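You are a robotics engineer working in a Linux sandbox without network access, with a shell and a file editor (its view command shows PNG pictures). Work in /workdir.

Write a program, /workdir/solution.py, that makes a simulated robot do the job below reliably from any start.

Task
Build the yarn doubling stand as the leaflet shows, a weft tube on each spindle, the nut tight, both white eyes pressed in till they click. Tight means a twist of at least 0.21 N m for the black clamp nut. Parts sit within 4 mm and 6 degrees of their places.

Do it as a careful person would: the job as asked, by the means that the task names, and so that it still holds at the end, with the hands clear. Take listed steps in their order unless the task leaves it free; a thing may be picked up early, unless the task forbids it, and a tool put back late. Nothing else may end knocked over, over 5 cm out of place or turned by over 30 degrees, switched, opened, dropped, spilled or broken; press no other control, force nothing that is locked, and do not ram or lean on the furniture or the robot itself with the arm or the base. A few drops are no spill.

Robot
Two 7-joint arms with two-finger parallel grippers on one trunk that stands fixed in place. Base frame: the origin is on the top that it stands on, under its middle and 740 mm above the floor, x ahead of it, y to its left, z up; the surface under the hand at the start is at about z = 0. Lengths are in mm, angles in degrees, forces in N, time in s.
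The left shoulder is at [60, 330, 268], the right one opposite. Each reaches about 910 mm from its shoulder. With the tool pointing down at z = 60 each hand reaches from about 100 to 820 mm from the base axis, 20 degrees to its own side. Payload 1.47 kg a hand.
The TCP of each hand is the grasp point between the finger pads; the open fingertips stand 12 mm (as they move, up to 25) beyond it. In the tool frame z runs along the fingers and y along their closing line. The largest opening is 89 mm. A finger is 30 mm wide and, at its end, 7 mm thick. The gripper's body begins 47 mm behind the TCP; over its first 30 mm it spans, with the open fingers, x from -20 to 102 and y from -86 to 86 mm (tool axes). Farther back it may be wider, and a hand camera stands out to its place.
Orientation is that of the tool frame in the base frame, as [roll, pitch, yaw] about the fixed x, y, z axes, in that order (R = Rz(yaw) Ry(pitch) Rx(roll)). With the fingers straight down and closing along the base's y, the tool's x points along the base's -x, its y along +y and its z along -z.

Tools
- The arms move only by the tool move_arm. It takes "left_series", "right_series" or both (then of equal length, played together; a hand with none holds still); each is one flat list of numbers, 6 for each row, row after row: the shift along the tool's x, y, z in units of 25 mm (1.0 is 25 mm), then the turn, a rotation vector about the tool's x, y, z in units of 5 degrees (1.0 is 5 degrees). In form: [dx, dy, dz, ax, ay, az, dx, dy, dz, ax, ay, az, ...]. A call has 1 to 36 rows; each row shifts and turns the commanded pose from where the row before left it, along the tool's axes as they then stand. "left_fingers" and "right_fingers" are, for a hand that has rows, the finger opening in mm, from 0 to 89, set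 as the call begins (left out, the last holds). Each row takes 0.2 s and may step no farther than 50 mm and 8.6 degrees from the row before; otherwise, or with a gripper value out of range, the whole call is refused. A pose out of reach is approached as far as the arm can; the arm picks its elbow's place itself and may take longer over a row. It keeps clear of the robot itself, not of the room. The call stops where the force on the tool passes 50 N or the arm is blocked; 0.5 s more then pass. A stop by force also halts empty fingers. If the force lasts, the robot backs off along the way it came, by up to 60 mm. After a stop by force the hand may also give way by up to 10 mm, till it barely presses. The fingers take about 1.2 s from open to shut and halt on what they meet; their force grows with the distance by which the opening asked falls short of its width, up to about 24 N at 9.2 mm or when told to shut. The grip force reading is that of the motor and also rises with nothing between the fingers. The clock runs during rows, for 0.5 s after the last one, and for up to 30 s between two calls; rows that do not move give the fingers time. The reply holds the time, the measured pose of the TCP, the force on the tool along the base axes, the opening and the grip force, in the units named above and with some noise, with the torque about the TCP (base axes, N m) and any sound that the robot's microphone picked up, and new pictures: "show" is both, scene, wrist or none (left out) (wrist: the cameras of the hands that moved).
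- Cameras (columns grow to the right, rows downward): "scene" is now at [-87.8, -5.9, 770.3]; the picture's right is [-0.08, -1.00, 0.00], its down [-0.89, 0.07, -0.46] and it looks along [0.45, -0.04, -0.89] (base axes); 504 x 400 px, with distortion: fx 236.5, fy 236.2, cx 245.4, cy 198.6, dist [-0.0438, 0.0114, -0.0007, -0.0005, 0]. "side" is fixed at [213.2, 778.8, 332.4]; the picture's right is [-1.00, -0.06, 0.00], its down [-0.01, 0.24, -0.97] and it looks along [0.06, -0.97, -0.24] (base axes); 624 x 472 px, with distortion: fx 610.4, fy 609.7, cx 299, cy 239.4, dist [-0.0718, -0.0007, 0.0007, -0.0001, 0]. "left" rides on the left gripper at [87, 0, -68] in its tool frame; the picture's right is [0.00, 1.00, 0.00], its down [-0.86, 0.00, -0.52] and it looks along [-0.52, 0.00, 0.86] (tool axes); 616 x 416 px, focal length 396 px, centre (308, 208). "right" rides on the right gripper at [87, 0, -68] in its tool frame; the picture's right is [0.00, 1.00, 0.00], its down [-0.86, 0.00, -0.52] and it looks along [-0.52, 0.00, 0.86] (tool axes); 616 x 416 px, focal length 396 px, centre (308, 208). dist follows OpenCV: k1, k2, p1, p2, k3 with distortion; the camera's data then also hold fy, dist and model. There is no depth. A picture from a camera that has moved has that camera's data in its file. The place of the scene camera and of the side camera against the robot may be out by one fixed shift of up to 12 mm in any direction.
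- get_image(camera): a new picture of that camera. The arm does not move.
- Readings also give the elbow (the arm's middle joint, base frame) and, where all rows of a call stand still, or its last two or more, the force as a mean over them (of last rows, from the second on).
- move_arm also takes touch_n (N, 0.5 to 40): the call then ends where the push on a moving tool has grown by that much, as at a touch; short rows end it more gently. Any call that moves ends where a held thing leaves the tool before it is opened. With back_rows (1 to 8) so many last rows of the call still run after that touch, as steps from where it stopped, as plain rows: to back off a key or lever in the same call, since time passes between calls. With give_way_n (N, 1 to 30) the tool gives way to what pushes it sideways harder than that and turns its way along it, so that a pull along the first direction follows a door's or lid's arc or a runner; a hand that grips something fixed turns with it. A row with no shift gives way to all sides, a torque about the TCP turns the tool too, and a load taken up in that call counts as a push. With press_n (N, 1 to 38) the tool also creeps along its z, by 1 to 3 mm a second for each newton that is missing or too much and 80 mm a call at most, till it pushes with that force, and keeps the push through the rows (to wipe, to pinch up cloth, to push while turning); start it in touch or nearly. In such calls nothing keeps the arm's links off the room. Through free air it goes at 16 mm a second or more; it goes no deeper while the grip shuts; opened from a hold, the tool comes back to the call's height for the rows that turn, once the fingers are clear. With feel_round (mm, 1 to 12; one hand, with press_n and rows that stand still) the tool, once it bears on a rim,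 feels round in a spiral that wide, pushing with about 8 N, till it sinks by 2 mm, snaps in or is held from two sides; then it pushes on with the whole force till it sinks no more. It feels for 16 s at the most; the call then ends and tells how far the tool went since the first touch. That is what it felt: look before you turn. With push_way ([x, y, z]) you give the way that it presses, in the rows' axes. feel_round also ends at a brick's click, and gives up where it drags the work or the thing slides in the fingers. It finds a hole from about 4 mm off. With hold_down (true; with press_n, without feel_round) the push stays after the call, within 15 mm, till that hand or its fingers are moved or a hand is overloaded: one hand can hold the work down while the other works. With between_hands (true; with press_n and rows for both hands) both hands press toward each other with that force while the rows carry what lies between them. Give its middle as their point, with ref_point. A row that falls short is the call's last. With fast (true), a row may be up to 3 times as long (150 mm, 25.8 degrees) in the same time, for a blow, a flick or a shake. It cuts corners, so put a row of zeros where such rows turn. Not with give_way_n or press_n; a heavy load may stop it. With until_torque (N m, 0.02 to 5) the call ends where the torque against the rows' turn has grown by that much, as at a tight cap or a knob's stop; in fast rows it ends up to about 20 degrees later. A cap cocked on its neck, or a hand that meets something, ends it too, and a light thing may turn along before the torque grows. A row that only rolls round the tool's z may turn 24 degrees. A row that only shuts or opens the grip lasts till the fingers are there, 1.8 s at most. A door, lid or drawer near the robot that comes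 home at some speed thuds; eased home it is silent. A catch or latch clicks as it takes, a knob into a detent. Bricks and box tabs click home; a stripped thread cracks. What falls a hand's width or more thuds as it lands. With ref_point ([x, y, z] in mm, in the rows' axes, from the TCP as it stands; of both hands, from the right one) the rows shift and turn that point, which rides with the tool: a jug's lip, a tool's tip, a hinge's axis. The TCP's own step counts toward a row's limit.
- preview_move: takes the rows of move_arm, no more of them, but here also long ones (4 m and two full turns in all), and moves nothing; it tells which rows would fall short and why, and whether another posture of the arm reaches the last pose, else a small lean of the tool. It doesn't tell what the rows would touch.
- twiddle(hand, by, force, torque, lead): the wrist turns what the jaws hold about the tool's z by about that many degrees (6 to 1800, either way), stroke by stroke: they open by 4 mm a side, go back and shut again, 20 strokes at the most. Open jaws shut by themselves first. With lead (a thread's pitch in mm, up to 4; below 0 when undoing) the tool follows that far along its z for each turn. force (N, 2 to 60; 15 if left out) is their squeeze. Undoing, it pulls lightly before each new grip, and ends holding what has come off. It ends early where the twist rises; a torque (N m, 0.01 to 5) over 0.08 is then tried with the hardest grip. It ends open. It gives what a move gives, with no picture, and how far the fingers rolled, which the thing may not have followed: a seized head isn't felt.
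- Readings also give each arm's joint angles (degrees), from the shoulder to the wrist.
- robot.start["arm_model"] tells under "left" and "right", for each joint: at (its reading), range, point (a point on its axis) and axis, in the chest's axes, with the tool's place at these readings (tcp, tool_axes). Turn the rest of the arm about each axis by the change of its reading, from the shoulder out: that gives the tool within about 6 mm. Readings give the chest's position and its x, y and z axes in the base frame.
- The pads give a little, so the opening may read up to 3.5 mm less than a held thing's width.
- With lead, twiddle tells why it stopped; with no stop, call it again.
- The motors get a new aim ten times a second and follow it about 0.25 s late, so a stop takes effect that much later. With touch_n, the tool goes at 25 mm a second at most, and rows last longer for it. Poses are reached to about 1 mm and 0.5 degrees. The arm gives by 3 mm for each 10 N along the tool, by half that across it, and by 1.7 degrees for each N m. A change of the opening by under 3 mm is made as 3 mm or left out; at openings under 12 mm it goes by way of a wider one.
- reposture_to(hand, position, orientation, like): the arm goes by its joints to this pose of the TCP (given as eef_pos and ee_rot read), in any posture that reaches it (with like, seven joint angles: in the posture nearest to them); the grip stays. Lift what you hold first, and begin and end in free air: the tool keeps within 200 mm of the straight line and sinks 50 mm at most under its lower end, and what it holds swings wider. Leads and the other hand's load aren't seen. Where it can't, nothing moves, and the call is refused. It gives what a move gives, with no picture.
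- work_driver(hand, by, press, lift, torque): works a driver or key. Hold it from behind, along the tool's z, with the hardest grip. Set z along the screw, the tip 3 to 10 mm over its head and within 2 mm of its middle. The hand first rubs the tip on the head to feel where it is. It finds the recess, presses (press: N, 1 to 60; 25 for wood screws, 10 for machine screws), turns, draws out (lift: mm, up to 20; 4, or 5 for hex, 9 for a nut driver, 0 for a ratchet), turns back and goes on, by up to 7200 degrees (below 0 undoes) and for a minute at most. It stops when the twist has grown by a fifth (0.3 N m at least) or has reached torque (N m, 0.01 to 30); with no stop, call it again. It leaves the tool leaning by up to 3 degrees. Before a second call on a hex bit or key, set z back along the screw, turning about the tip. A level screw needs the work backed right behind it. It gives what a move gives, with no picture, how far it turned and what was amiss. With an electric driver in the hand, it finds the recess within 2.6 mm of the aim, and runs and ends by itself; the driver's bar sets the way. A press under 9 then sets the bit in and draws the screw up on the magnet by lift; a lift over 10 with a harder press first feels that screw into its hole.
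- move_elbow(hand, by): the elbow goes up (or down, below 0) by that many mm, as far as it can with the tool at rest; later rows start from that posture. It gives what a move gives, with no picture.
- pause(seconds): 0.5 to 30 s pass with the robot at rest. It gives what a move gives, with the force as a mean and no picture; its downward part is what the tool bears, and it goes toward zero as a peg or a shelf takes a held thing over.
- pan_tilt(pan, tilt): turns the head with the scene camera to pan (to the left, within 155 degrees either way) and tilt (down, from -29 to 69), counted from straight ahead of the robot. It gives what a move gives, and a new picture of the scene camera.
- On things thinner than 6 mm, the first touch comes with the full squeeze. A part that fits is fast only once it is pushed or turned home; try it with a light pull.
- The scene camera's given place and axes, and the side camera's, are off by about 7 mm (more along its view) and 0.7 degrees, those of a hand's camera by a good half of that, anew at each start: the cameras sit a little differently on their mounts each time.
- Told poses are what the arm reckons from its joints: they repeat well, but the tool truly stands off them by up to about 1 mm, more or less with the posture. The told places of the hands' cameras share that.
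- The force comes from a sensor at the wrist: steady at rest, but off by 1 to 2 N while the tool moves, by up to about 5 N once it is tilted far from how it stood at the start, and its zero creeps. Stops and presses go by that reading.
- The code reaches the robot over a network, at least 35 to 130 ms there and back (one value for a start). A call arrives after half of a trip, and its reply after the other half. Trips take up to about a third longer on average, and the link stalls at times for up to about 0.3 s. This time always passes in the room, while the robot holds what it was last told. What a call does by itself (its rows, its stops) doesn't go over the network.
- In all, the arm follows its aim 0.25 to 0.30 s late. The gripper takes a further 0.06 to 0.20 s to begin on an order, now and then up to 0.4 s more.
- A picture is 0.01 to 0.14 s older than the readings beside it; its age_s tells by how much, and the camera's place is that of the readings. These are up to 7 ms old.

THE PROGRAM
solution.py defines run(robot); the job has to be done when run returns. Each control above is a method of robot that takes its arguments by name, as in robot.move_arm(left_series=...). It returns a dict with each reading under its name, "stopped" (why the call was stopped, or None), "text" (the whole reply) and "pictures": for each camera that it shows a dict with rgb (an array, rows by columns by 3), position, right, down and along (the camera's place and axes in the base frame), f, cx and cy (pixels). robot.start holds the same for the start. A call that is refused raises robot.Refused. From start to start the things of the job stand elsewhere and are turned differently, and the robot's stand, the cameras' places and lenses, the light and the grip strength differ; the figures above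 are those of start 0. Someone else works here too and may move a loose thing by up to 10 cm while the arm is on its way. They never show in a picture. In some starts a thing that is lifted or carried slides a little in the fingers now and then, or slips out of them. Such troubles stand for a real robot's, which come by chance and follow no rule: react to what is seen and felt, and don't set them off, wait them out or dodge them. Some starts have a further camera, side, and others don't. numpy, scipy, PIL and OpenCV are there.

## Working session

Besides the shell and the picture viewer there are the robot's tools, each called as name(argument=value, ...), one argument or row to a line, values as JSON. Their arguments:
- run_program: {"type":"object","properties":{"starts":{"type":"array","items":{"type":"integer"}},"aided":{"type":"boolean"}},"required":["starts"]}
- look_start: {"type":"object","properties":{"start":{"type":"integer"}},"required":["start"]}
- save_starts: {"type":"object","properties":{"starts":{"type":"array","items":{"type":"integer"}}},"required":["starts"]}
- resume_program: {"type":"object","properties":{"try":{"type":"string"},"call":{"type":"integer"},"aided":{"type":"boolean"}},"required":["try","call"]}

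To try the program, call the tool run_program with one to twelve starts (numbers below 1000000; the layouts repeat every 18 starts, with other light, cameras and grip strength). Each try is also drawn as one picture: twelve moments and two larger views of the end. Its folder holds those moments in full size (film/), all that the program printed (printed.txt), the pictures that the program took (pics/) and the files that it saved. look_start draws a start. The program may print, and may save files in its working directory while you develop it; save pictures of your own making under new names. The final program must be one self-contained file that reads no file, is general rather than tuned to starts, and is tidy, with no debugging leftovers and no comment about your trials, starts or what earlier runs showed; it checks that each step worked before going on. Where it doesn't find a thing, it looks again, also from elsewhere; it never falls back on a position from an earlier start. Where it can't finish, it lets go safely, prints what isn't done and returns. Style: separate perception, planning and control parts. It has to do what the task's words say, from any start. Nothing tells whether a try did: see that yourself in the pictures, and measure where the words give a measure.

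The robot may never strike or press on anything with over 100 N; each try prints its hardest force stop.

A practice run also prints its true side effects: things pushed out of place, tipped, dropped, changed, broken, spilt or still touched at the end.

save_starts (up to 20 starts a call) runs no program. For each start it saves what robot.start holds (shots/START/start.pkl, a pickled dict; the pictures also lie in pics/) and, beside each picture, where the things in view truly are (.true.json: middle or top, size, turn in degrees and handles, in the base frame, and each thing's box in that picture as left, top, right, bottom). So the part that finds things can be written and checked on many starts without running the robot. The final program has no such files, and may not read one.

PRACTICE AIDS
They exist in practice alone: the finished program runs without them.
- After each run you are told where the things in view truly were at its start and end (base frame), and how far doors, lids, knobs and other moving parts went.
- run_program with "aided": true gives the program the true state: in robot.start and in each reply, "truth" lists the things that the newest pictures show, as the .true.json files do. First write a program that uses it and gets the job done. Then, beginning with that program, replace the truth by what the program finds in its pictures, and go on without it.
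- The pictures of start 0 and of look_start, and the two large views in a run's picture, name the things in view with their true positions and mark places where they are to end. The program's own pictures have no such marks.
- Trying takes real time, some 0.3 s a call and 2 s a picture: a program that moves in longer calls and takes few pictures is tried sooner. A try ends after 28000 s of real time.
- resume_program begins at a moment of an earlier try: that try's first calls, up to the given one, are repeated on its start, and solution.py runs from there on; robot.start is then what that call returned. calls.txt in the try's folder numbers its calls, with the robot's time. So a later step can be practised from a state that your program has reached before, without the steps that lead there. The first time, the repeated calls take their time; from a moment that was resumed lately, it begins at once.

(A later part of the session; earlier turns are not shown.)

```bash
cd /workdir; ls; wc -l src/*.py; cat src/a_geo.py; cat mk.sh; cat drop.py
```

```text
dev.py
drop.py
ed.py
exp1.py
exp2.py
exp3.py
harness.py
hs.py
kin0.py
lg.sh
lib0.py
mk.sh
mont.py
mounts.pkl
o0.txt
o1.txt
o2.txt
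pics
rect.py
res0.pkl
res1.pkl
runs
shots
solution.py
src
src_012
st.sh
start0
sv.py
t1.py
t10.py
t2.py
t3.py
t4.py
t5.py
t6.py
t7.py
t8.py
t9.py
tab.py
  317 src/a_geo.py
  513 src/b_see.py
  437 src/c_plan.py
  159 src/d_control.py
  486 src/e_job.py
 1912 total
"""Builds the yarn doubling stand: spindles, weft tubes, post, guide bar, clamp nut, thread eyes.

The file has five parts: geometry and shapes, perception, planning, control, and the job.
Lengths are in mm, angles in degrees, forces in N; a pose is a 4 x 4 matrix in the base frame.
"""
import itertools
from collections import namedtuple
from contextlib import suppress
from functools import cache, cached_property, partial

import cv2
import numpy as np
from scipy.optimize import least_squares
from scipy.spatial.transform import Rotation

# ======================================================================================
# Geometry and shapes
# ======================================================================================

X, Y, Z = np.eye(3)


def norm(v):
    return np.linalg.norm(v, axis=-1)


def unit(v):
    v = np.asarray(v, float)
    return v / (norm(v)[..., None] + 1e-12)


def turn(axis, angle=1.0):
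    return Rotation.from_rotvec(np.asarray(axis, float) * angle, degrees=True).as_matrix()


def turn_vector(rotation):
    return Rotation.from_matrix(rotation[:3, :3]).as_rotvec(degrees=True)


def angle_between(a, b):
    return float(np.degrees(np.arccos(np.clip(unit(a) @ unit(b), -1, 1))))


def turn_onto(a, b):
    """The smallest rotation that takes direction a to direction b."""
    axis = np.cross(a, b)
    if norm(axis) < 1e-9:
        axis = np.cross(a, X if abs(unit(a)[0]) < 0.9 else Y)
    return turn(unit(axis), angle_between(a, b))


def bearing(v):
    return float(np.degrees(np.arctan2(v[1], v[0])))


def wrap(angle, period=360):
    return (angle + period / 2) % period - period / 2


def frame(position=(0, 0, 0), rotation=np.eye(3)):
    pose = np.eye(4)
    pose[:3, :3], pose[:3, 3] = rotation[:3, :3], position
    return pose


def inverse(pose):
    return frame(-pose[:3, 3] @ pose[:3, :3], pose[:3, :3].T)


def carry(pose, points):
    return np.asarray(points, float) @ pose[:3, :3].T + pose[:3, 3]


def shifted(pose, shift):
    return frame(pose[:3, 3] + shift, pose)


def nudged(pose, step):
    """The pose shifted by step[:3] and turned about its own origin by step[3:]."""
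    return frame(pose[:3, 3] + step[:3], turn(step[3:]) @ pose[:3, :3])


def apart(pose, other):
    return norm(pose[:3, 3] - other[:3, 3])


def difference(pose, origin):
    return np.r_[pose[:3, 3] - origin[:3, 3], turn_vector(pose[:3, :3] @ origin[:3, :3].T)]


class Solid:
    """A box, or a cylinder about its own z: its pose, half sizes and upright bores (x, radius)."""

    def __init__(self, pose, half, round_=False, bores=()):
        self.pose, self.half, self.round, self.bores = pose, np.array(half, float), round_, bores

    def at(self, pose):
        return Solid(pose @ self.pose, self.half, self.round, self.bores)

    def local(self, points):
        return (points - self.pose[:3, 3]) @ self.pose[:3, :3]

    def distance(self, points):
        p = self.local(points)
        if self.round:
            q = np.stack([np.hypot(p[..., 0], p[..., 1]), abs(p[..., 2])], -1) - self.half[1:]
        else:
            q = abs(p) - self.half
        distance = norm(np.maximum(q, 0)) + np.minimum(q.max(-1), 0)
        for x, radius in self.bores:
            distance = np.maximum(distance, radius - np.hypot(p[..., 0] - x, p[..., 1]))
        return distance

    def hides(self, points, eye, grow):
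        """Which of the lines from the eye to the points pass through the grown solid."""
        start = self.local(eye)
        way = self.local(points) - start + 1e-9
        half = self.half + grow
        a, b = (-half - start) / way, (half - start) / way
        enter, leave = np.minimum(a, b).max(-1), np.maximum(a, b).min(-1)
        if self.round:
            length = (way[:, :2] ** 2).sum(-1)
            middle = -(way[:, :2] @ start[:2]) / length
            square = middle ** 2 - (start[:2] @ start[:2] - half[0] ** 2) / length
            chord = np.sqrt(np.maximum(square, 0))
            enter, leave = np.maximum(enter, middle - chord), np.minimum(leave, middle + chord)
        return np.maximum(enter, 0) < np.minimum(leave, 1)

    def skin(self, spacing):
        """Points on the surface."""
        ticks = [np.linspace(-1, 1, max(int(np.ceil(2 * h / spacing)), 1) + 1) for h in self.half]
        p = np.stack(np.meshgrid(*ticks), -1).reshape(-1, 3)
        p = p[abs(p).max(1) > 0.999]
        if self.round:
            p[:, :2] = unit(p[:, :2]) * abs(p[:, :2]).max(1, keepdims=True)
        return carry(self.pose, p * self.half)


def box(centre, size, bores=()):
    return Solid(frame(centre), np.array(size) / 2, bores=bores)


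def cylinder(radius, low, high, centre=(0, 0)):
    return Solid(frame((*centre, (low + high) / 2)), (radius, radius, (high - low) / 2), True)


# Kinds of edge: a crease, one that shows only in outline, a hole's rim, one that always shows.
SHARP, SMOOTH, RIM, BRINK = range(4)


class Shape:
    """A rigid thing: solids for clearance and hiding, and the edges that a camera can see."""

    def __init__(self, colour, solids, spacing):
        self.colour, self.solids, self.spacing = colour, solids, spacing
        self.creases = np.zeros((0, 13))    # point, tangent, two face normals, kind
        self.rings = np.zeros((0, 4))       # radius, z and normal (radial, axial) on a round face
        self.skin = np.vstack([solid.skin(max(spacing, 3)) for solid in solids])
        self.half = abs(self.skin).max(0)
        self.reach = norm(self.skin).max()
        self.lengthwise = np.eye(3)[self.half.argmax()]

    def at(self, pose):
        return [solid.at(pose) for solid in self.solids]

    def lowest(self, pose):
        return carry(pose, self.skin)[:, 2].min()

    def _add(self, points, tangent, first, second, kind):
        columns = [np.broadcast_to(c, points.shape) for c in (points, tangent, first, second)]
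        self.creases = np.vstack([self.creases, np.c_[(*columns, np.full(len(points), kind))]])

    def line(self, a, b, first, second, kind=SHARP):
        a, b = np.array(a, float), np.array(b, float)
        count = max(6, int(norm(b - a) / self.spacing))
        along = (np.arange(count) + 1) / (count + 1)
        self._add(a + along[:, None] * (b - a), unit(b - a), first, second, kind)
        return self

    def box_edges(self, solid, foot=True):
        for i, j, k in ((0, 1, 2), (1, 2, 0), (2, 0, 1)):
            for s, t in itertools.product((-1, 1), repeat=2):
                first, second, way = s * np.eye(3)[j], t * np.eye(3)[k], np.eye(3)[i] * solid.half
                middle = solid.pose[:3, 3] + (first + second) * solid.half
                if foot or (first + second)[2] > 0:
                    self.line(middle - way, middle + way, first, second, SHARP if foot else BRINK)
        return self

    def circle(self, centre, radius, first, second, kind):
        """A round edge; the normals of its two faces are given as (radial, axial)."""
        angles = np.linspace(0, 2 * np.pi, max(16, int(2 * np.pi * radius / self.spacing)), False)
        radial = np.c_[np.cos(angles), np.sin(angles), 0 * angles]
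        self._add(centre + radius * radial, np.cross(Z, radial), first[0] * radial + first[1] * Z,
                  second[0] * radial + second[1] * Z, kind)
        return self

    def hole(self, centre, radius, facing=1):
        return self.circle(np.array(centre, float), radius, (0, facing), (0, facing), RIM)

    def square_hole(self, centre, side):
        for out in (X, Y, -X, -Y):
            middle, way = np.array(centre) + out * side / 2, np.cross(Z, out) * side / 2
            self.line(middle - way, middle + way, Z, Z, RIM)
        return self

    def lathe(self, profile, ends=SHARP):
        """A turned outline, as (radius, z) from the bottom face up to the top face."""
        profile = np.array(profile, float)
        steps = np.diff(profile, axis=0)
        normals = np.vstack([(0, -1), unit(np.c_[steps[:, 1], -steps[:, 0]]), (0, 1)])
        for (radius, z), below, above in zip(profile, normals, normals[1:]):
            if below[0] * above[1] - below[1] * above[0] > 0:
                flat = max(abs(below[1]), abs(above[1])) > 0.99
                self.circle(z * Z, radius, below, above, ends if flat else SMOOTH)
        for start, step, normal in zip(profile, steps, normals[1:]):
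            count = int(round(abs(step[1]) / self.spacing))
            for share in (np.arange(count) + 0.5) / max(count, 1):
                self.rings = np.vstack([self.rings, np.r_[start + share * step, normal]])
        return self

    def edges(self, eye):
        """Edges seen from an eye in the shape's frame: point, tangent, outward, outline, rim."""
        point, tangent, first, second = (self.creases[:, i:i + 3] for i in (0, 3, 6, 9))
        kind = self.creases[:, 12]
        sight = unit(eye - point)
        a, b = (first * sight).sum(1), (second * sight).sum(1)
        outline, rim = a * b < 0, kind == RIM
        seen = outline | (np.minimum(a, b) > np.array([0.12, 1, 0.3, 0])[kind.astype(int)])
        outward = np.where(rim[:, None], np.cross(tangent, Z), unit(
            first * abs(b)[:, None] + second * abs(a)[:, None]))
        rows = [np.c_[point, tangent, outward, outline, rim][seen]]
        radius, z, across, along = self.rings.T
        cosine = (radius - along / across * (eye[2] - z)) / (np.hypot(*eye[:2]) + 1e-9)
        for sign in (-1, 1):
            angle = np.arctan2(eye[1], eye[0]) + sign * np.arccos(np.clip(cosine, -1, 1))
            c, s = np.cos(angle), np.sin(angle)
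            rows.append(np.c_[radius * c, radius * s, z, -along * c, -along * s, across,
                              across * c, across * s, along, 1 + 0 * z, 0 * z][abs(cosine) < 0.97])
        rows = np.vstack(rows)
        for solid in self.solids:
            rows = rows[~solid.hides(rows[:, :3], eye, -0.4)]
        return rows[:, :3], rows[:, 3:6], rows[:, 6:9], rows[:, 9] > 0, rows[:, 10] > 0


PITCH = 80          # from the post to each spindle and each eye


def make_shapes():
    block = Shape("oak", [box((0, 0, 0), (270, 130, 34))], 8)
    block.box_edges(block.solids[0], foot=False).square_hole((0, 0, 17), 22.8)
    bar = Shape("wood", [box((0, 0, 2.5), (200, 28, 11)), box((55.6, 0, 0), (88.8, 28, 16)),
                         box((-55.6, 0, 0), (88.8, 28, 16))], 6)
    bar.box_edges(box((0, 0, 0), (200, 28, 16))).hole((0, 0, 8), 3.4).hole((0, 0, -3), 3.4, -1)
    bar.creases = bar.creases[(abs(bar.creases[:, 0]) > 11.2) | (bar.creases[:, 2] > -7)]
    for side in (-1, 1):
        bar.line((11.2 * side, -14, -8), (11.2 * side, 14, -8), -Z, -side * X)
        bar.line((-11.2, 14 * side, -3), (11.2, 14 * side, -3), -Z, side * Y)
    for x in (-PITCH, PITCH):
        block.hole((x, 0, 17), 4.3)
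        bar.hole((x, 0, 8), 6.3).hole((x, 0, -8), 6.3, -1)
    spindle = Shape("steel", [cylinder(4, -58.8, 58.8), cylinder(2.8, -60, 60)], 4)
    spindle.lathe([(2.8, -60), (4, -58.8), (4, 58.8), (2.8, 60)])
    post = Shape("wood", [box((0, 0, -10.5), (22, 22, 177.6)), box((0, 0, -10.5), (20, 20, 180)),
                          cylinder(3, 79.5, 100.5)], 4)
    post.lathe([(3, 79.5), (3, 100), (2.5, 100.5)], SMOOTH)
    for out in (X, Y, -X, -Y):
        side = np.cross(Z, out)
        post.line(11 * (out + side) - 99.3 * Z, 11 * (out + side) + 78.3 * Z, out, side)
        for up, end in ((Z, 79.5 * Z), (-Z, -100.5 * Z)):
            for middle, face in ((end + 9.8 * out, up), (end + 11 * out - 1.2 * up, out)):
                post.line(middle - 10 * side, middle + 10 * side, face, unit(out + up))
    nut = Shape("black", [cylinder(13.7, -3.5, 7.5), cylinder(7.5, -7.5, -2.5)], 2)
    nut.lathe([(7.5, -7.5), (7.5, -3.5), (13.7, -3.5), (13.7, 7.5)])
    nut.hole((0, 0, 7.5), 3.1).hole((0, 0, -7.5), 3.1, -1)
    eye = Shape("white", [cylinder(10.8, 0, 8), cylinder(9.5, 7, 10), cylinder(5.7, -8.5, 1),
                          cylinder(4.3, -10, -7.5)], 1.6)
    eye.lathe([(4.3, -10), (5.7, -8.5), (5.7, 0), (10.5, 0), (11, 7.5), (9.5, 10)])
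    eye.hole((0, 0, 10), 4.7).hole((0, 0, -10), 2.7, -1)
    fittings = Shape("wood", [box((0, 0, 3), (170, 230, 6)), box((40, 75, 13), (60, 60, 26)),
                              box((35, -70, 9), (90, 40, 18), ((-25, 6.6), (25, 6.6)))], 8)
    weft = Shape("wood", [box((0, 0, 3), (170, 170, 6)), box((0, 45, 14), (130, 40, 28))], 8)
    for board in (fittings, weft):
        for solid in board.solids:
            board.box_edges(solid, foot=False)
    fittings.hole((10, -70, 18), 6.6).hole((60, -70, 18), 6.6)
    shapes = {"block": block, "spindle": spindle, "post": post, "bar": bar, "nut": nut, "eye": eye,
              "fittings board": fittings, "weft board": weft}
    for colour in ("orange", "purple"):
        tube = Shape(colour, [cylinder(24, -34, 34), cylinder(20, -37.5, 37.5)], 4)
        tube.lathe([(20, -37.5), (24.2, -34), (24.2, 34), (20, 37.5)], SMOOTH)
        shapes[colour + " tube"] = tube.hole((0, 0, 37.5), 5.8).hole((0, 0, -37.5), 5.8, -1)
    return shapes


SHAPES = make_shapes()
CAMERA_ALONG = unit((-0.517, 0, 0.856))
CAMERA_MOUNT = frame((86.5, 0, -67.7), np.c_[Y, np.cross(CAMERA_ALONG, Y), CAMERA_ALONG])


def fingertip(opening):
    """How far the fingertips stand beyond the TCP; they swing on links 55 mm long."""
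    return np.sqrt(55 ** 2 - ((opening - 18) / 2) ** 2) - 30


def finger_solids(opening):
    tip, solids = fingertip(opening), []
    for side in (-1, 1):
        solids += [box((0, side * (opening / 2 + 3.5), tip - 7), (30, 7, 14)),
                   box((0, side * (opening / 2 + 6.5), tip - 31), (31, 13, 40)),
                   box((0, side * (opening / 2 + 15), tip - 48), (26, 26, 22)),
                   box((0, side * (opening * 0.4 + 30), tip - 66), (20, 44, 32))]
    return solids


HAND_SOLIDS = [box((0, 0, -68), (58, 104, 42)), box((0, 0, -122), (76, 104, 66)),
               box((-48, 0, -100), (28, 38, 42)), box((90, 0, -83), (36, 28, 38)),
               box((56, 0, -112), (44, 12, 40)), cylinder(46, -290, -155)]
cat src/[a-e]_*.py harness.py > solution.py; python -m pyflakes solution.py 2>/dev/null | head; python -c "compile(open('solution.py').read(),'s','exec')"

# ---- deliberate drops (development only) ----
_lu=Assembly.line_up;_fo=Hand.follow;DROP={}
def _line_up(self,hand,place):
    if 'rng' not in DROP: DROP['rng']=np.random.default_rng(int(abs(SPY.start['left_eef_pos'][0]*1000+SPY.start['pictures']['left']['rgb'].sum())))
    if place not in DROP:
        DROP[place]=1
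        if place.base.built and DROP['rng'].random()<ODDS[place.kind.split()[-1]]: DROP['now']=1
    return _lu(self,hand,place)
def _follow(self,path,*a,**k):
    if DROP.pop('now',0):
        n=DROP['rng'].integers(1,len(path)+1);_fo(self,path[:n]);kind=self.load.kind;self.load=None
        _fo(self,(path[n:]+[path[-1]])[:3],fingers=self.width+13);log('!! DROP',kind,self.pose[:3,3])
        raise Setback('dropped '+kind)
    return _fo(self,path,*a,**k)
Assembly.line_up=_line_up;Hand.follow=_follow
ODDS=dict(spindle=.25,tube=.3,post=.5,bar=.6,nut=.7,eye=.6);ATTEMPTS=3
```

```bash
cd /workdir; cat src/b_see.py
```

```text
# ======================================================================================
# Perception
# ======================================================================================

def sample(image, pixels):
    """Interpolated values of an image at an array of (column, row)."""
    grid = pixels.astype(np.float32).reshape(len(pixels), -1, 2)
    values = cv2.remap(image, grid, None, cv2.INTER_LINEAR, borderMode=cv2.BORDER_REPLICATE)
    return values.reshape(pixels.shape[:-1] + image.shape[2:])


# Mean and spread of log(red / green), log(blue / green) and log brightness, against the table's.
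COLOURS = {"table": ((0, 0, 0), (0.05, 0.05, 0.35)),
           "wood": ((0.36, -0.14, 0.15), (0.055, 0.07, 0.45)),
           "oak": ((0.6, -0.22, 0), (0.06, 0.08, 0.45)),
           "orange": ((0.82, -0.8, -0.3), (0.12, 0.18, 0.5)),
           "purple": ((0.66, 0.78, -0.3), (0.14, 0.16, 0.5)),
           "white": ((0.2, 0.1, 0.7), (0.05, 0.065, 0.3)),
           "black": ((0.21, 0.13, -0.7), (0.05, 0.065, 0.45))}


class Camera:
    """What has been learnt about one hand's camera: its mount, and how it shows the table."""

    def __init__(self):
        self.mount, self.table = CAMERA_MOUNT, np.array([-0.17, -0.19, 4.6])


class View:
    """One picture of a hand's camera, with the pose of the tool and what is in the camera's way."""

    def __init__(self, picture, camera, tool, opening, load=()):
        self.rgb, self.camera, self.tool = picture["rgb"], camera, tool
        self.focal, self.centre = picture["f"], np.array([picture["cx"], picture["cy"]]) - 0.5
        self.size = np.array(self.rgb.shape[1::-1])
        self.fingers = [solid.at(tool) for solid in (*finger_solids(opening), *load)]

    @property
    def pose(self):
        return self.tool @ self.camera.mount

    @cached_property
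    def smooth(self):
        """The picture in linear light, where blur does not shift an edge."""
        return cv2.GaussianBlur((self.rgb.astype(np.float32) / 255) ** 2.2, (0, 0), 0.7)

    @cached_property
    def clear(self):
        """One where no finger is in the way, else zero."""
        mask = np.ones(self.rgb.shape[:2], np.float32)
        for solid in self.fingers:
            hull = cv2.convexHull(self.project(solid.skin(50)).round().astype(np.int32))
            cv2.fillConvexPoly(mask, hull, 0)
        return cv2.erode(mask, np.ones((9, 9)))

    @cached_property
    def colours(self):
        """For each material, how likely each pixel shows it."""
        light = np.log(cv2.GaussianBlur(self.rgb.astype(np.float32), (0, 0), 1) + 10)
        tint = np.dstack([light[..., 0] - light[..., 1], light[..., 2] - light[..., 1], light.mean(-1)])
        green = (tint[..., 0] < -0.07) & (tint[..., 1] < 0)
        if green.mean() > 0.05:
            self.camera.table = np.median(tint[green][::7], 0)
        tint -= self.camera.table
        odds = np.array([-0.5 * (((tint - np.float32(mean)) / np.float32(spread)) ** 2).sum(-1)
                         for mean, spread in COLOURS.values()])
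        odds = np.exp(np.maximum(odds - odds.max(0), -30))
        maps = dict(zip(COLOURS, odds / odds.sum(0)))
        return {**maps, "steel": maps["white"] + maps["black"]}

    def unexplained(self, solids):
        """Zero along the edges of the boxes among the solids, else one."""
        mask = np.ones(self.rgb.shape[:2], np.float32)
        for solid in solids:
            corners = solid.skin(np.inf)
            if not solid.round and (carry(inverse(self.pose), corners)[:, 2] > 50).all():
                pixels = self.project(corners).round().astype(int).tolist()
                for a, bit in itertools.product(range(8), (1, 2, 4)):
                    cv2.line(mask, pixels[a], pixels[a ^ bit], 0, 5)
        return mask

    def pixel_size(self, point):
        return max((point - self.pose[:3, 3]) @ self.pose[:3, 2], 100) / self.focal

    def ground(self, pixels, level):
        """The points at a height that the pixels show."""
        flat = (np.asarray(pixels, float) - self.centre) / self.focal
        rays = flat @ self.pose[:3, :2].T + self.pose[:3, 2]
        return self.pose[:3, 3] + rays * (level - self.pose[2, 3]) / np.minimum(rays[..., 2:], -0.1)

    def project(self, points, pose=None):
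        pose = self.pose if pose is None else pose
        p = (points - pose[:3, 3]) @ pose[:3, :3]
        return p[..., :2] / np.maximum(p[..., 2:], 1) * self.focal + self.centre

    def shows(self, points, screens=(), margin=4):
        """Which points lie in the picture, with neither a finger nor a screen in front."""
        pixels, eye = self.project(points), self.pose[:3, 3]
        seen = ((pixels > margin) & (pixels < self.size - 1 - margin)).all(-1)
        for solid in self.fingers:
            seen &= ~solid.hides(points, eye, 0.6)
        for solid in screens:
            seen &= ~solid.hides(points, eye, -0.3)
        return seen


class Contour:
    """The edges of a shape at a pose as one view should show them."""

    def __init__(self, shape, pose, view, screens=()):
        self.view, self.pose, self.colour = view, pose, shape.colour
        edges = shape.edges(carry(inverse(pose), view.pose[:3, 3]))
        seen = view.shows(carry(pose, edges[0]), screens)
        self.share = seen.mean() if len(seen) else 0.0
        self.local, tangent, outward, self.outline, self.rim = (e[seen] for e in edges)
        self.pixels = view.project(carry(pose, self.local))
        self.tangent = unit(view.project(carry(pose, self.local + 0.1 * tangent)) - self.pixels)
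        normal = self.tangent[:, ::-1] * (1, -1)
        away = view.project(carry(pose, self.local + 0.1 * outward)) - self.pixels
        self.normal = normal * np.where((normal * away).sum(1) < 0, -1, 1)[:, None]

    def __len__(self):
        return len(self.local)

    def match(self, reach):
        """Seeks the picture's edges across the contour: their offsets (pixels) and clearness."""
        steps = np.arange(-reach - 1.5, reach + 1.6, 0.5)
        line = self.pixels[:, None] + steps[:, None] * self.normal[:, None]
        profile = sum(sample(self.view.smooth, line + side * self.tangent[:, None])
                      for side in (-1, 0, 1)) / 3
        change = profile[:, 2:] - profile[:, :-2]
        slope = norm(change)
        slope[self.rim[:, None] & (change.sum(-1) < 0)] *= 0.2
        before, here, after = slope[:, :-2], slope[:, 1:-1], slope[:, 2:]
        contrast = here / (norm(profile[:, 2:-2]) + 0.03)
        clearness = contrast ** 2 / (contrast ** 2 + 0.08 ** 2) * (here >= before) * (here > after)
        merit = clearness * contrast ** 0.3 * np.exp(-0.7 * (steps[2:-2] / reach) ** 2)
        own = sample(self.view.colours[self.colour], line)
        parting = np.clip(own[:, :-4] - own[:, 4:], 0, 1)
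        if reach > 2.5 and self.colour != "steel":
            merit[self.outline] *= 0.3 + parting[self.outline]
        best = np.arange(len(self)), merit.argmax(1)
        bend = np.maximum(2 * here[best] - before[best] - after[best], 1e-6)
        fraction = np.clip((after[best] - before[best]) / (2 * bend), -0.5, 0.5)
        self.offset, self.clearness = steps[2:-2][best[1]] + 0.5 * fraction, clearness[best]
        self.found = self.pixels + self.offset[:, None] * self.normal
        return self

    def support(self):
        """How well the picture bears out each point, from 0 to 1."""
        self.match(2.5)
        support = self.clearness / (1 + (self.offset / 1.4) ** 4)
        if self.colour != "steel":
            return support
        # Steel mirrors its surroundings at its outline, but shows a gleam down its middle.
        core = self.view.project(carry(self.pose, self.local * (0.2, 0.2, 0.96)))
        gleam = self.view.colours["steel"]
        return np.maximum(support, 0.6 * (sample(gleam, core) - sample(gleam, self.pixels + 3 * self.normal)))

    def across(self, pose, way):
        """The share of each point's motion in the picture that crosses its edge, for a shift."""
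        motion = self.view.project(carry(pose, self.local) + way) - self.pixels
        return (unit(motion) * self.normal).sum(1)

    def misfit(self, pose, camera_pose=None):
        pixels = self.view.project(carry(pose, self.local), camera_pose)
        return ((pixels - self.found) * self.normal).sum(1)

    def slopes(self, pose):
        """How the misfit changes with a nudge of the pose."""
        camera, points = self.view.pose, carry(pose, self.local)
        p = (points - camera[:3, 3]) @ camera[:3, :3]
        depthward = -(self.normal * p[:, :2]).sum(1) / p[:, 2]
        shift = np.c_[self.normal, depthward] @ camera[:3, :3].T * (self.view.focal / p[:, 2:])
        return np.c_[shift, np.radians(np.cross(points - pose[:3, 3], shift))]


def trust(shift, spin, axes=np.eye(3)):
    """Weights of a prior on a pose, from its spread in shift and turn along the given axes."""
    spread = np.r_[np.broadcast_to(shift, 3), np.broadcast_to(spin, 3)]
    return np.kron(np.eye(2), axes[:3, :3].T) / spread[:, None]


FLAT = trust((30, 30, 0.02), (0.01, 0.01, 30))
FREE = trust(10, 15)


def contours(shape, pose, views, screens=()):
    return [c for c in (Contour(shape, pose, view, screens) for view in views) if len(c) > 7]


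def fit(shape, pose, views, prior=FREE, screens=(), doubt=3.0):
    """Moves a pose, which may be out by doubt, till the shape's edges lie on those in the views."""
    anchor = pose
    widest = doubt / min(view.pixel_size(pose[:3, 3]) for view in views)
    for reach in np.geomspace(max(widest, 2), 1.5, 4 + int(widest / 5)):
        matched = [c.match(reach) for c in contours(shape, pose, views, screens)]
        if not matched:
            break
        weight = np.concatenate([c.clearness * np.where(c.rim, 2, 1) for c in matched])
        for _ in range(3):
            misfit = np.concatenate([c.misfit(pose) for c in matched])
            slopes = np.vstack([c.slopes(pose) for c in matched])
            weighted = slopes.T * weight / (1 + (misfit / (0.4 * reach)) ** 2) ** 2
            pull = prior.T @ prior
            pose = nudged(pose, -np.linalg.solve(
                weighted @ slopes + pull, weighted @ misfit + pull @ difference(pose, anchor)))
    return pose


def colour_share(shape, pose, views, screens=()):
    """How much of the shape shows its own colour."""
    points = carry(pose, shape.skin[::len(shape.skin) // 150 + 1] * 0.85)
    shown = [sample(view.colours[shape.colour], view.project(points))[view.shows(points, screens)]
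             for view in views]
    return np.concatenate(shown).sum() / (sum(map(len, shown)) + 5)


def looks_like(shape, pose, views, screens):
    """Whether a standing part has its colour; wood and steel take on that of their surroundings."""
    return shape.colour in ("wood", "steel") or colour_share(shape, pose, views, screens) > 0.25


def colour_rating(shape, pose, views, screens):
    """Whether the shape's colour fills it and ends at its outline, from 0 to 1."""
    alike = {"white": ("white", "black"), "wood": ()}.get(shape.colour, (shape.colour,))
    beyond = [0.0]
    for contour in contours(shape, pose, views, screens):
        same = sum(contour.view.colours[colour] for colour in alike) * contour.view.clear
        beyond.extend(sample(same, contour.pixels + 5 * contour.normal)[contour.outline])
    return min(1, colour_share(shape, pose, views, screens) / 0.75) * (1 - 0.7 * np.mean(beyond))


def rating(shape, pose, views, screens=()):
    """How well the edges in the views bear a pose out, from 0 to 1."""
    support, weight, share = [0.0], [1e-6], 0.0
    for contour in contours(shape, pose, views, screens):
        support.extend(contour.support())
        weight.extend(1 + contour.rim)
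        share += contour.share
    return np.average(support, weights=weight) * min(1, 2.5 * share)


def evidence(shape, pose, views, screens, way):
    """What speaks for a pose, less what speaks against it, among the edges that lie across a way."""
    return sum((c.support() - 0.3) @ ((1 + c.rim) * (0.05 + c.across(pose, way) ** 2))
               for c in contours(shape, pose, views, screens))


def slid(shape, pose, views, screens, way, span=18):
    """The few poses along a way at which the views bear a shape out best."""
    poses = [shifted(pose, step * way) for step in np.linspace(-span, span, 49)]
    return [p for _, p in distinct([(evidence(shape, p, views, screens, way), p) for p in poses], 2)[:3]]


def track(shape, pose, view, screens):
    """The pose of a held part, which may have slid between the pads: along them, or up or down."""
    views, (_, closing, along) = [view], view.tool[:3, :3].T
    stayed = fit(shape, pose, views, trust((0.5, 1, 0.4), (1, 2, 1), view.tool), screens, 1.5)
    rated = [(1.3 * max(evidence(shape, stayed, views, screens, along), 0) + 0.5, stayed)]
    for way in (along, unit(Z - closing[2] * closing)):
        for guess in slid(shape, pose, views, screens, way):
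            moved = fit(shape, guess, views, trust((0.5, 1, 1), (1, 2, 1), view.tool), screens, 1)
            rated.append((evidence(shape, moved, views, screens, along), moved))
    return max(rated, key=lambda item: item[0])[1]


def all_round(pose, step):
    return [shifted(pose, (x, y, 0)) for x, y in itertools.product((-step, 0, step), repeat=2)]


def fit_widely(shape, pose, views, prior, screens, doubt):
    """The best of fits that begin all round a pose, with its rating."""
    fits = [fit(shape, guess, views, prior, screens, doubt) for guess in all_round(pose, doubt)]
    return max(((rating(shape, p, views, screens), p) for p in fits), key=lambda item: item[0])


def calibrate(camera, block, stations):
    """Finds the camera's true mount from views of the block, taken as the tool rolls at each
    station; gives the block's pose and the worst view's rating."""
    shape, step = SHAPES["block"], np.zeros((1 + len(stations), 6))
    prior = np.array([[0.25] * 3 + [2] * 3] + [[0, 0, 3, 10, 10, 0]] * len(stations))
    views = [(index, view) for index, station in enumerate(stations, 1) for view in station]
    seen = [fit_widely(shape, block, [view], trust(5, 0.5), (), 6)[1] for _, view in views]
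    for reach in (2, 3, 2, 1.5):
        matched = [(index, c.match(reach)) for pose, (index, view) in zip(seen, views)
                   for c in contours(shape, pose, [view])]

        def misfit(x):
            x = x.reshape(step.shape)
            mount = nudged(CAMERA_MOUNT, x[0])
            return np.concatenate([(x * prior).ravel()] + [
                c.misfit(nudged(block, x[index]), c.view.tool @ mount)
                * c.clearness / (1 + (c.offset / (0.4 * reach)) ** 2) for index, c in matched])

        step = least_squares(misfit, step.ravel(), max_nfev=8).x.reshape(step.shape)
        camera.mount = nudged(CAMERA_MOUNT, step[0])
        seen = [nudged(block, step[index]) for index, _ in views]
    return seen[-1], min(rating(shape, pose, [view]) for pose, (_, view) in zip(seen, views))


WORK_AREA = np.array([(60, -640), (680, 640)])


def in_work_area(point):
    return (point[:2] > WORK_AREA[0]).all() and (point[:2] < WORK_AREA[1]).all()


def tumbled(shape, pose):
    """The ways in which a compact round part may stand, lean or lie at the same spot."""
    middle = shape.skin.mean(0)
    return [frame(carry(pose, middle), turn(Z, yaw) @ turn(Y, tilt)) @ frame(-middle)
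            for tilt, step in ((0, 360), (30, 90), (85, 30), (180, 360)) for yaw in range(0, 360, step)]


def gaps(points, solids):
    return np.min([solid.distance(points) for solid in solids], 0)


def blob_guesses(shape, views, solids):
    """Groups of poses for a compact round part, one group for each spot of its colour and size."""
    spots = []
    for view in views:
        mask = (view.colours[shape.colour] * view.clear > 0.5).astype(np.uint8)
        mask = cv2.morphologyEx(mask, cv2.MORPH_OPEN, np.ones((3, 3)))
        _, _, stats, middles = cv2.connectedComponentsWithStats(mask)
        for (*_, width, height, area), middle in zip(stats[1:], middles[1:]):
            ray = np.array([view.ground(middle, shape.half.min() + up) for up in range(0, 220, 3)])
            scale = np.array([view.pixel_size(point) for point in ray])
            size, gap = area * scale ** 2 / (np.pi * shape.half[0] ** 2), gaps(ray, solids)
            ray = ray[in_work_area(ray) & (size > 0.3) & (size < 4) & (gap > 2) & (gap < shape.reach + 5)
                      & (max(width, height) * scale < 4 * shape.reach)]
            if len(ray):
                shares = np.array([colour_share(shape, frame(point), views, solids) for point in ray])
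                best = np.convolve(np.pad(shares, 1, "edge"), (1, 2, 1), "valid").argmax()
                spots.append((shares[best], frame(ray[best])))
    return [tumbled(shape, pose) for share, pose in distinct(spots, shape.half[0])[:6] if share > 0.3]


def resting_ways(kind):
    """The turns with which a long or flat thing can lie, its length along x."""
    if kind in ("post", "spindle"):
        return [turn(Y, 90)] + [turn(Y, -90)] * (kind == "post")
    if kind == "bar":
        return [turn(X, roll) for roll in (0, 90, 180, 270)]
    return [turn(Z, yaw) for yaw in {"block": (0,), "weft board": (0, 90, 180, 270)}.get(kind, (0, 180))]


def propped(shape, spot, eye, solids):
    """The frames, x along it, in which a long part that an eye sees at a spot can rest on the solids."""
    length, radius = shape.half.max(), shape.half.min()
    levels = radius + np.array(list(itertools.product(range(0, 130, 3), repeat=2)))
    rays = carry(spot, [-length * X, length * X]) - eye
    ends = eye + rays * ((levels - eye[2]) / rays[:, 2])[..., None]
    middles, axes = ends.mean(1), unit(ends[:, 1] - ends[:, 0])
    gap = gaps(middles + np.linspace(-length, length, 20)[:, None, None] * axes, solids) - radius
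    misfit = np.max([-gap.min(0), gap[:10].min(0), gap[10:].min(0)], 0)
    kept = []
    for i in np.argsort(misfit + 0.02 * levels.sum(1)):
        if misfit[i] < 2.5 and all(norm(levels[i] - levels[j]) > 14 for j in kept):
            kept.append(i)
    return [frame(middles[i], turn_onto(spot[:3, 0], axes[i]) @ spot[:3, :3]) for i in kept[:6]]


def rested(shape, pose, solids):
    """A lying rod's pose, raised or lowered by a little so that it bears on the solids."""
    along, slopes = np.linspace(-0.9, 0.9, 30) * shape.half[2], np.linspace(-0.08, 0.08, 33)
    gap = gaps(carry(pose, along[:, None] * Z), solids) - shape.half[0]
    rises = (-gap - slopes[:, None] * along).max(1)
    if abs(rises.min()) > 6:
        return pose
    tip = turn_onto(pose[:3, 2], pose[:3, 2] + slopes[rises.argmin()] * Z)
    return frame(pose[:3, 3] + rises.min() * Z, tip @ pose[:3, :3])


def outline_spots(half, top, colour, view, solids, step=2.0):
    """Rated places for a rectangle of a colour, from a map of a view at the height of its top."""
    ticks = np.arange(-int(norm(half) / step) - 2, int(norm(half) / step) + 3) * step
    patch = np.stack(np.meshgrid(ticks, ticks), -1)
    corners = view.ground(view.size * ((0, 0), (0, 1), (1, 0), (1, 1)), top)[:, :2]
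    low, high = np.maximum(corners.min(0), WORK_AREA[0]), np.minimum(corners.max(0), WORK_AREA[1])
    if (high - low < 50).any():
        return
    grid = np.stack(np.meshgrid(*map(np.arange, low, high, (step, step)), [top]), -1)[:, :, 0]
    pixels = view.project(grid)
    valid = sample(view.clear, pixels) * ((pixels > 3) & (pixels < view.size - 4)).all(-1)
    light = cv2.GaussianBlur(np.log(sample(view.smooth, pixels) + 0.02), (0, 0), 0.7)
    dx, dy = (cv2.Sobel(light, -1, *order, scale=1 / 8) for order in ((1, 0), (0, 1)))
    grain = ((dx + 1j * dy) ** 2).sum(-1) / ((dx ** 2 + dy ** 2).sum(-1) + 0.006)
    grain *= valid * sample(view.unexplained(solids), pixels)
    grain *= gaps(grid, [solid for solid in solids if solid.half[2] > 45]) > 0
    colour = sample(view.colours[colour], pixels) * valid + 0.7 * (1 - valid)
    for yaw in np.arange(0, 180, 3.0):
        beyond = abs(patch @ turn(Z, yaw)[:2, :2]) - half
        rim = np.maximum(1 - abs(beyond.max(-1)) / step, 0) * np.sign(beyond[..., 0] - beyond[..., 1])
        inside = beyond.max(-1) < 0
        along = np.float32((grain * np.exp(-2j * np.radians(yaw))).real)
        score = (cv2.filter2D(along, -1, np.float32(rim / abs(rim).sum()), borderType=0)
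                 * cv2.filter2D(colour, -1, np.float32(inside / inside.sum())))
        peak = np.unravel_index(score.argmax(), score.shape)
        yield score[peak], frame(grid[peak], turn(Z, yaw)), view.pose[:3, 3]


def outline_guesses(kind, views, solids):
    """Groups of poses for a long or flat thing, one group for each spot with its outline."""
    shape, ways = SHAPES[kind], [frame(rotation=way) for way in resting_ways(kind)]
    half = abs(ways[0][:2, :3]) @ shape.half
    top = carry(ways[0], shape.solids[0].skin(np.inf))[:, 2].max() - shape.lowest(ways[0])
    spots = [spot for view in views for spot in outline_spots(half, top, shape.colour, view, solids)]
    for _, spot, eye in distinct([spot for spot in spots if spot[0] > 0.08], 10)[:6]:
        if kind in GRIPS:
            rests = [rest @ frame(-shape.half.min() * Z) for rest in propped(shape, spot, eye, solids)]
        else:
            rests = [shifted(spot, -top * Z)]
        if rests:
            yield [rest @ shifted(way, -shape.lowest(way) * Z) for rest in rests for way in ways]


def distinct(rated, spacing):
    """Items that begin with a merit and a pose, the best first, without those near a better one."""
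    kept = []
    for item in sorted(rated, key=lambda item: -item[0]):
        if all(apart(item[1], other[1]) > spacing for other in kept):
            kept.append(item)
    return kept


def best_fit(kind, guesses, views, solids, doubt):
    """The guess that fits the views best and rests on something, refined, with its merit."""
    shape, prior, rated = SHAPES[kind], FREE if kind in GRIPS else FLAT, []
    near = [s for s in solids if s.distance(guesses[0][:3, 3]) < shape.reach + 150]
    views = [v for v in views if v.shows(carry(guesses[0], shape.skin[::9])).any()] or views
    for guess in guesses:
        pose = fit(shape, guess, views, prior, near, doubt)
        gap = gaps(carry(pose, shape.skin), near or solids).min() if kind in GRIPS else 0
        rated.append((rating(shape, pose, views, near) - 0.03 * np.clip(abs(gap) - 1.5, 0, 8), pose))
    return max(rated, key=lambda item: item[0])


def polish(kind, pose, views, solids):
    """The best fit in the close neighbourhood of a pose, with its merit."""
    shape = SHAPES[kind]
    if kind in GRIPS and shape.reach > 50:
        pose = slid(shape, pose, views, solids, pose[:3, :3] @ shape.lengthwise, 30)[0]
    return best_fit(kind, all_round(pose, 3), views, solids, 3)


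def measure(kind, pose, others, views, solids):
    """The exact pose, with its merit, of a part that is about at a pose but may lie another way."""
    shape, guesses = SHAPES[kind], [pose, *others]
    if shape.reach < 50:
        guesses += itertools.chain(*blob_guesses(shape, views, solids))
    elif kind == "bar":
        guesses += [pose @ frame(rotation=way) for way in resting_ways(kind)[1:]]
    elif kind == "post":
        guesses += [pose @ frame((0, 0, -21), turn(X, 180))]
    merit, pose = best_fit(kind, [guess for guess in guesses if apart(guess, pose) < 25], views, solids, 5)
    if shape.reach > 50:
        merit, pose = polish(kind, pose, views, solids)
    if kind == "spindle":
        pose = rested(shape, pose, solids)
    if pose[2, 2] < 0 and kind.endswith(("tube", "spindle")):
        pose = pose @ frame(rotation=turn(X, 180))
    return merit * min(1, 2 * colour_rating(shape, pose, views, solids)), pose


def search(kind, views, solids, riders=()):
    """Every place where the views show a thing of a kind, with its merit, the best first. Riders are
    solids that stand on it, in its frame."""
    shape, rated = SHAPES[kind], []
    groups = blob_guesses(shape, views, solids) if shape.reach < 50 else outline_guesses(kind, views, solids)
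    for group in groups:
        screens = solids + [rider.at(group[0]) for rider in riders]
        merit, pose = best_fit(kind, group, views, screens, min(12, 0.4 * shape.reach))
        if merit > 0.25:
            merit, pose = polish(kind, pose, views, screens)
        rated.append((merit * colour_rating(shape, pose, views, screens), pose))
    return distinct(rated, 15)


def search_at(kind, poses, views, solids):
    """How well the views show a part that stands at each of the poses, the best first."""
    fits = [fit_widely(SHAPES[kind], pose, views, trust(1, 0.5), solids, 2) for pose in poses]
    return distinct([item for item in fits if looks_like(SHAPES[kind], item[1], views, solids)], 15)


def bare(views, shape, pose):
    """Whether the views show nothing but table where a shape would lie, and round it."""
    points = np.vstack([carry(p, shape.skin[::9]) for p in all_round(pose, 15)]) * (1, 1, 0)
    seen = [sample(view.colours["table"], view.project(points)) * view.shows(points) for view in views]
    return np.max(seen, 0).mean() > 0.9


def find_leaflet(views):
    """The room that the leaflet takes up, from its foot at the far edge of views from above."""
    foot = []
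    for view in views:
        rows = (cv2.erode(view.colours["table"], np.ones((3, 3))) > 0.5).argmax(0)
        foot += [view.ground((column, row), 0) for column, row in enumerate(rows) if row > 3]
    foot = np.array(foot).reshape(-1, 3)
    best = []
    for yaw in np.arange(-30, 31) if len(foot) else ():
        local = foot @ turn(Z, yaw)
        line = local[abs(local[:, 0] - np.median(local[:, 0])) < 4]
        if len(line) > max(len(best), 100):
            best, facing = line, turn(Z, yaw)
    if not len(best):
        return []
    low, high = np.percentile(best, (0.3, 99.7), 0)
    slab = box((100, 0, 155), (210, high[1] - low[1] + 20, 330))
    return [slab.at(frame(facing @ (low + high) / 2, facing @ turn(Y, 25)))]
```

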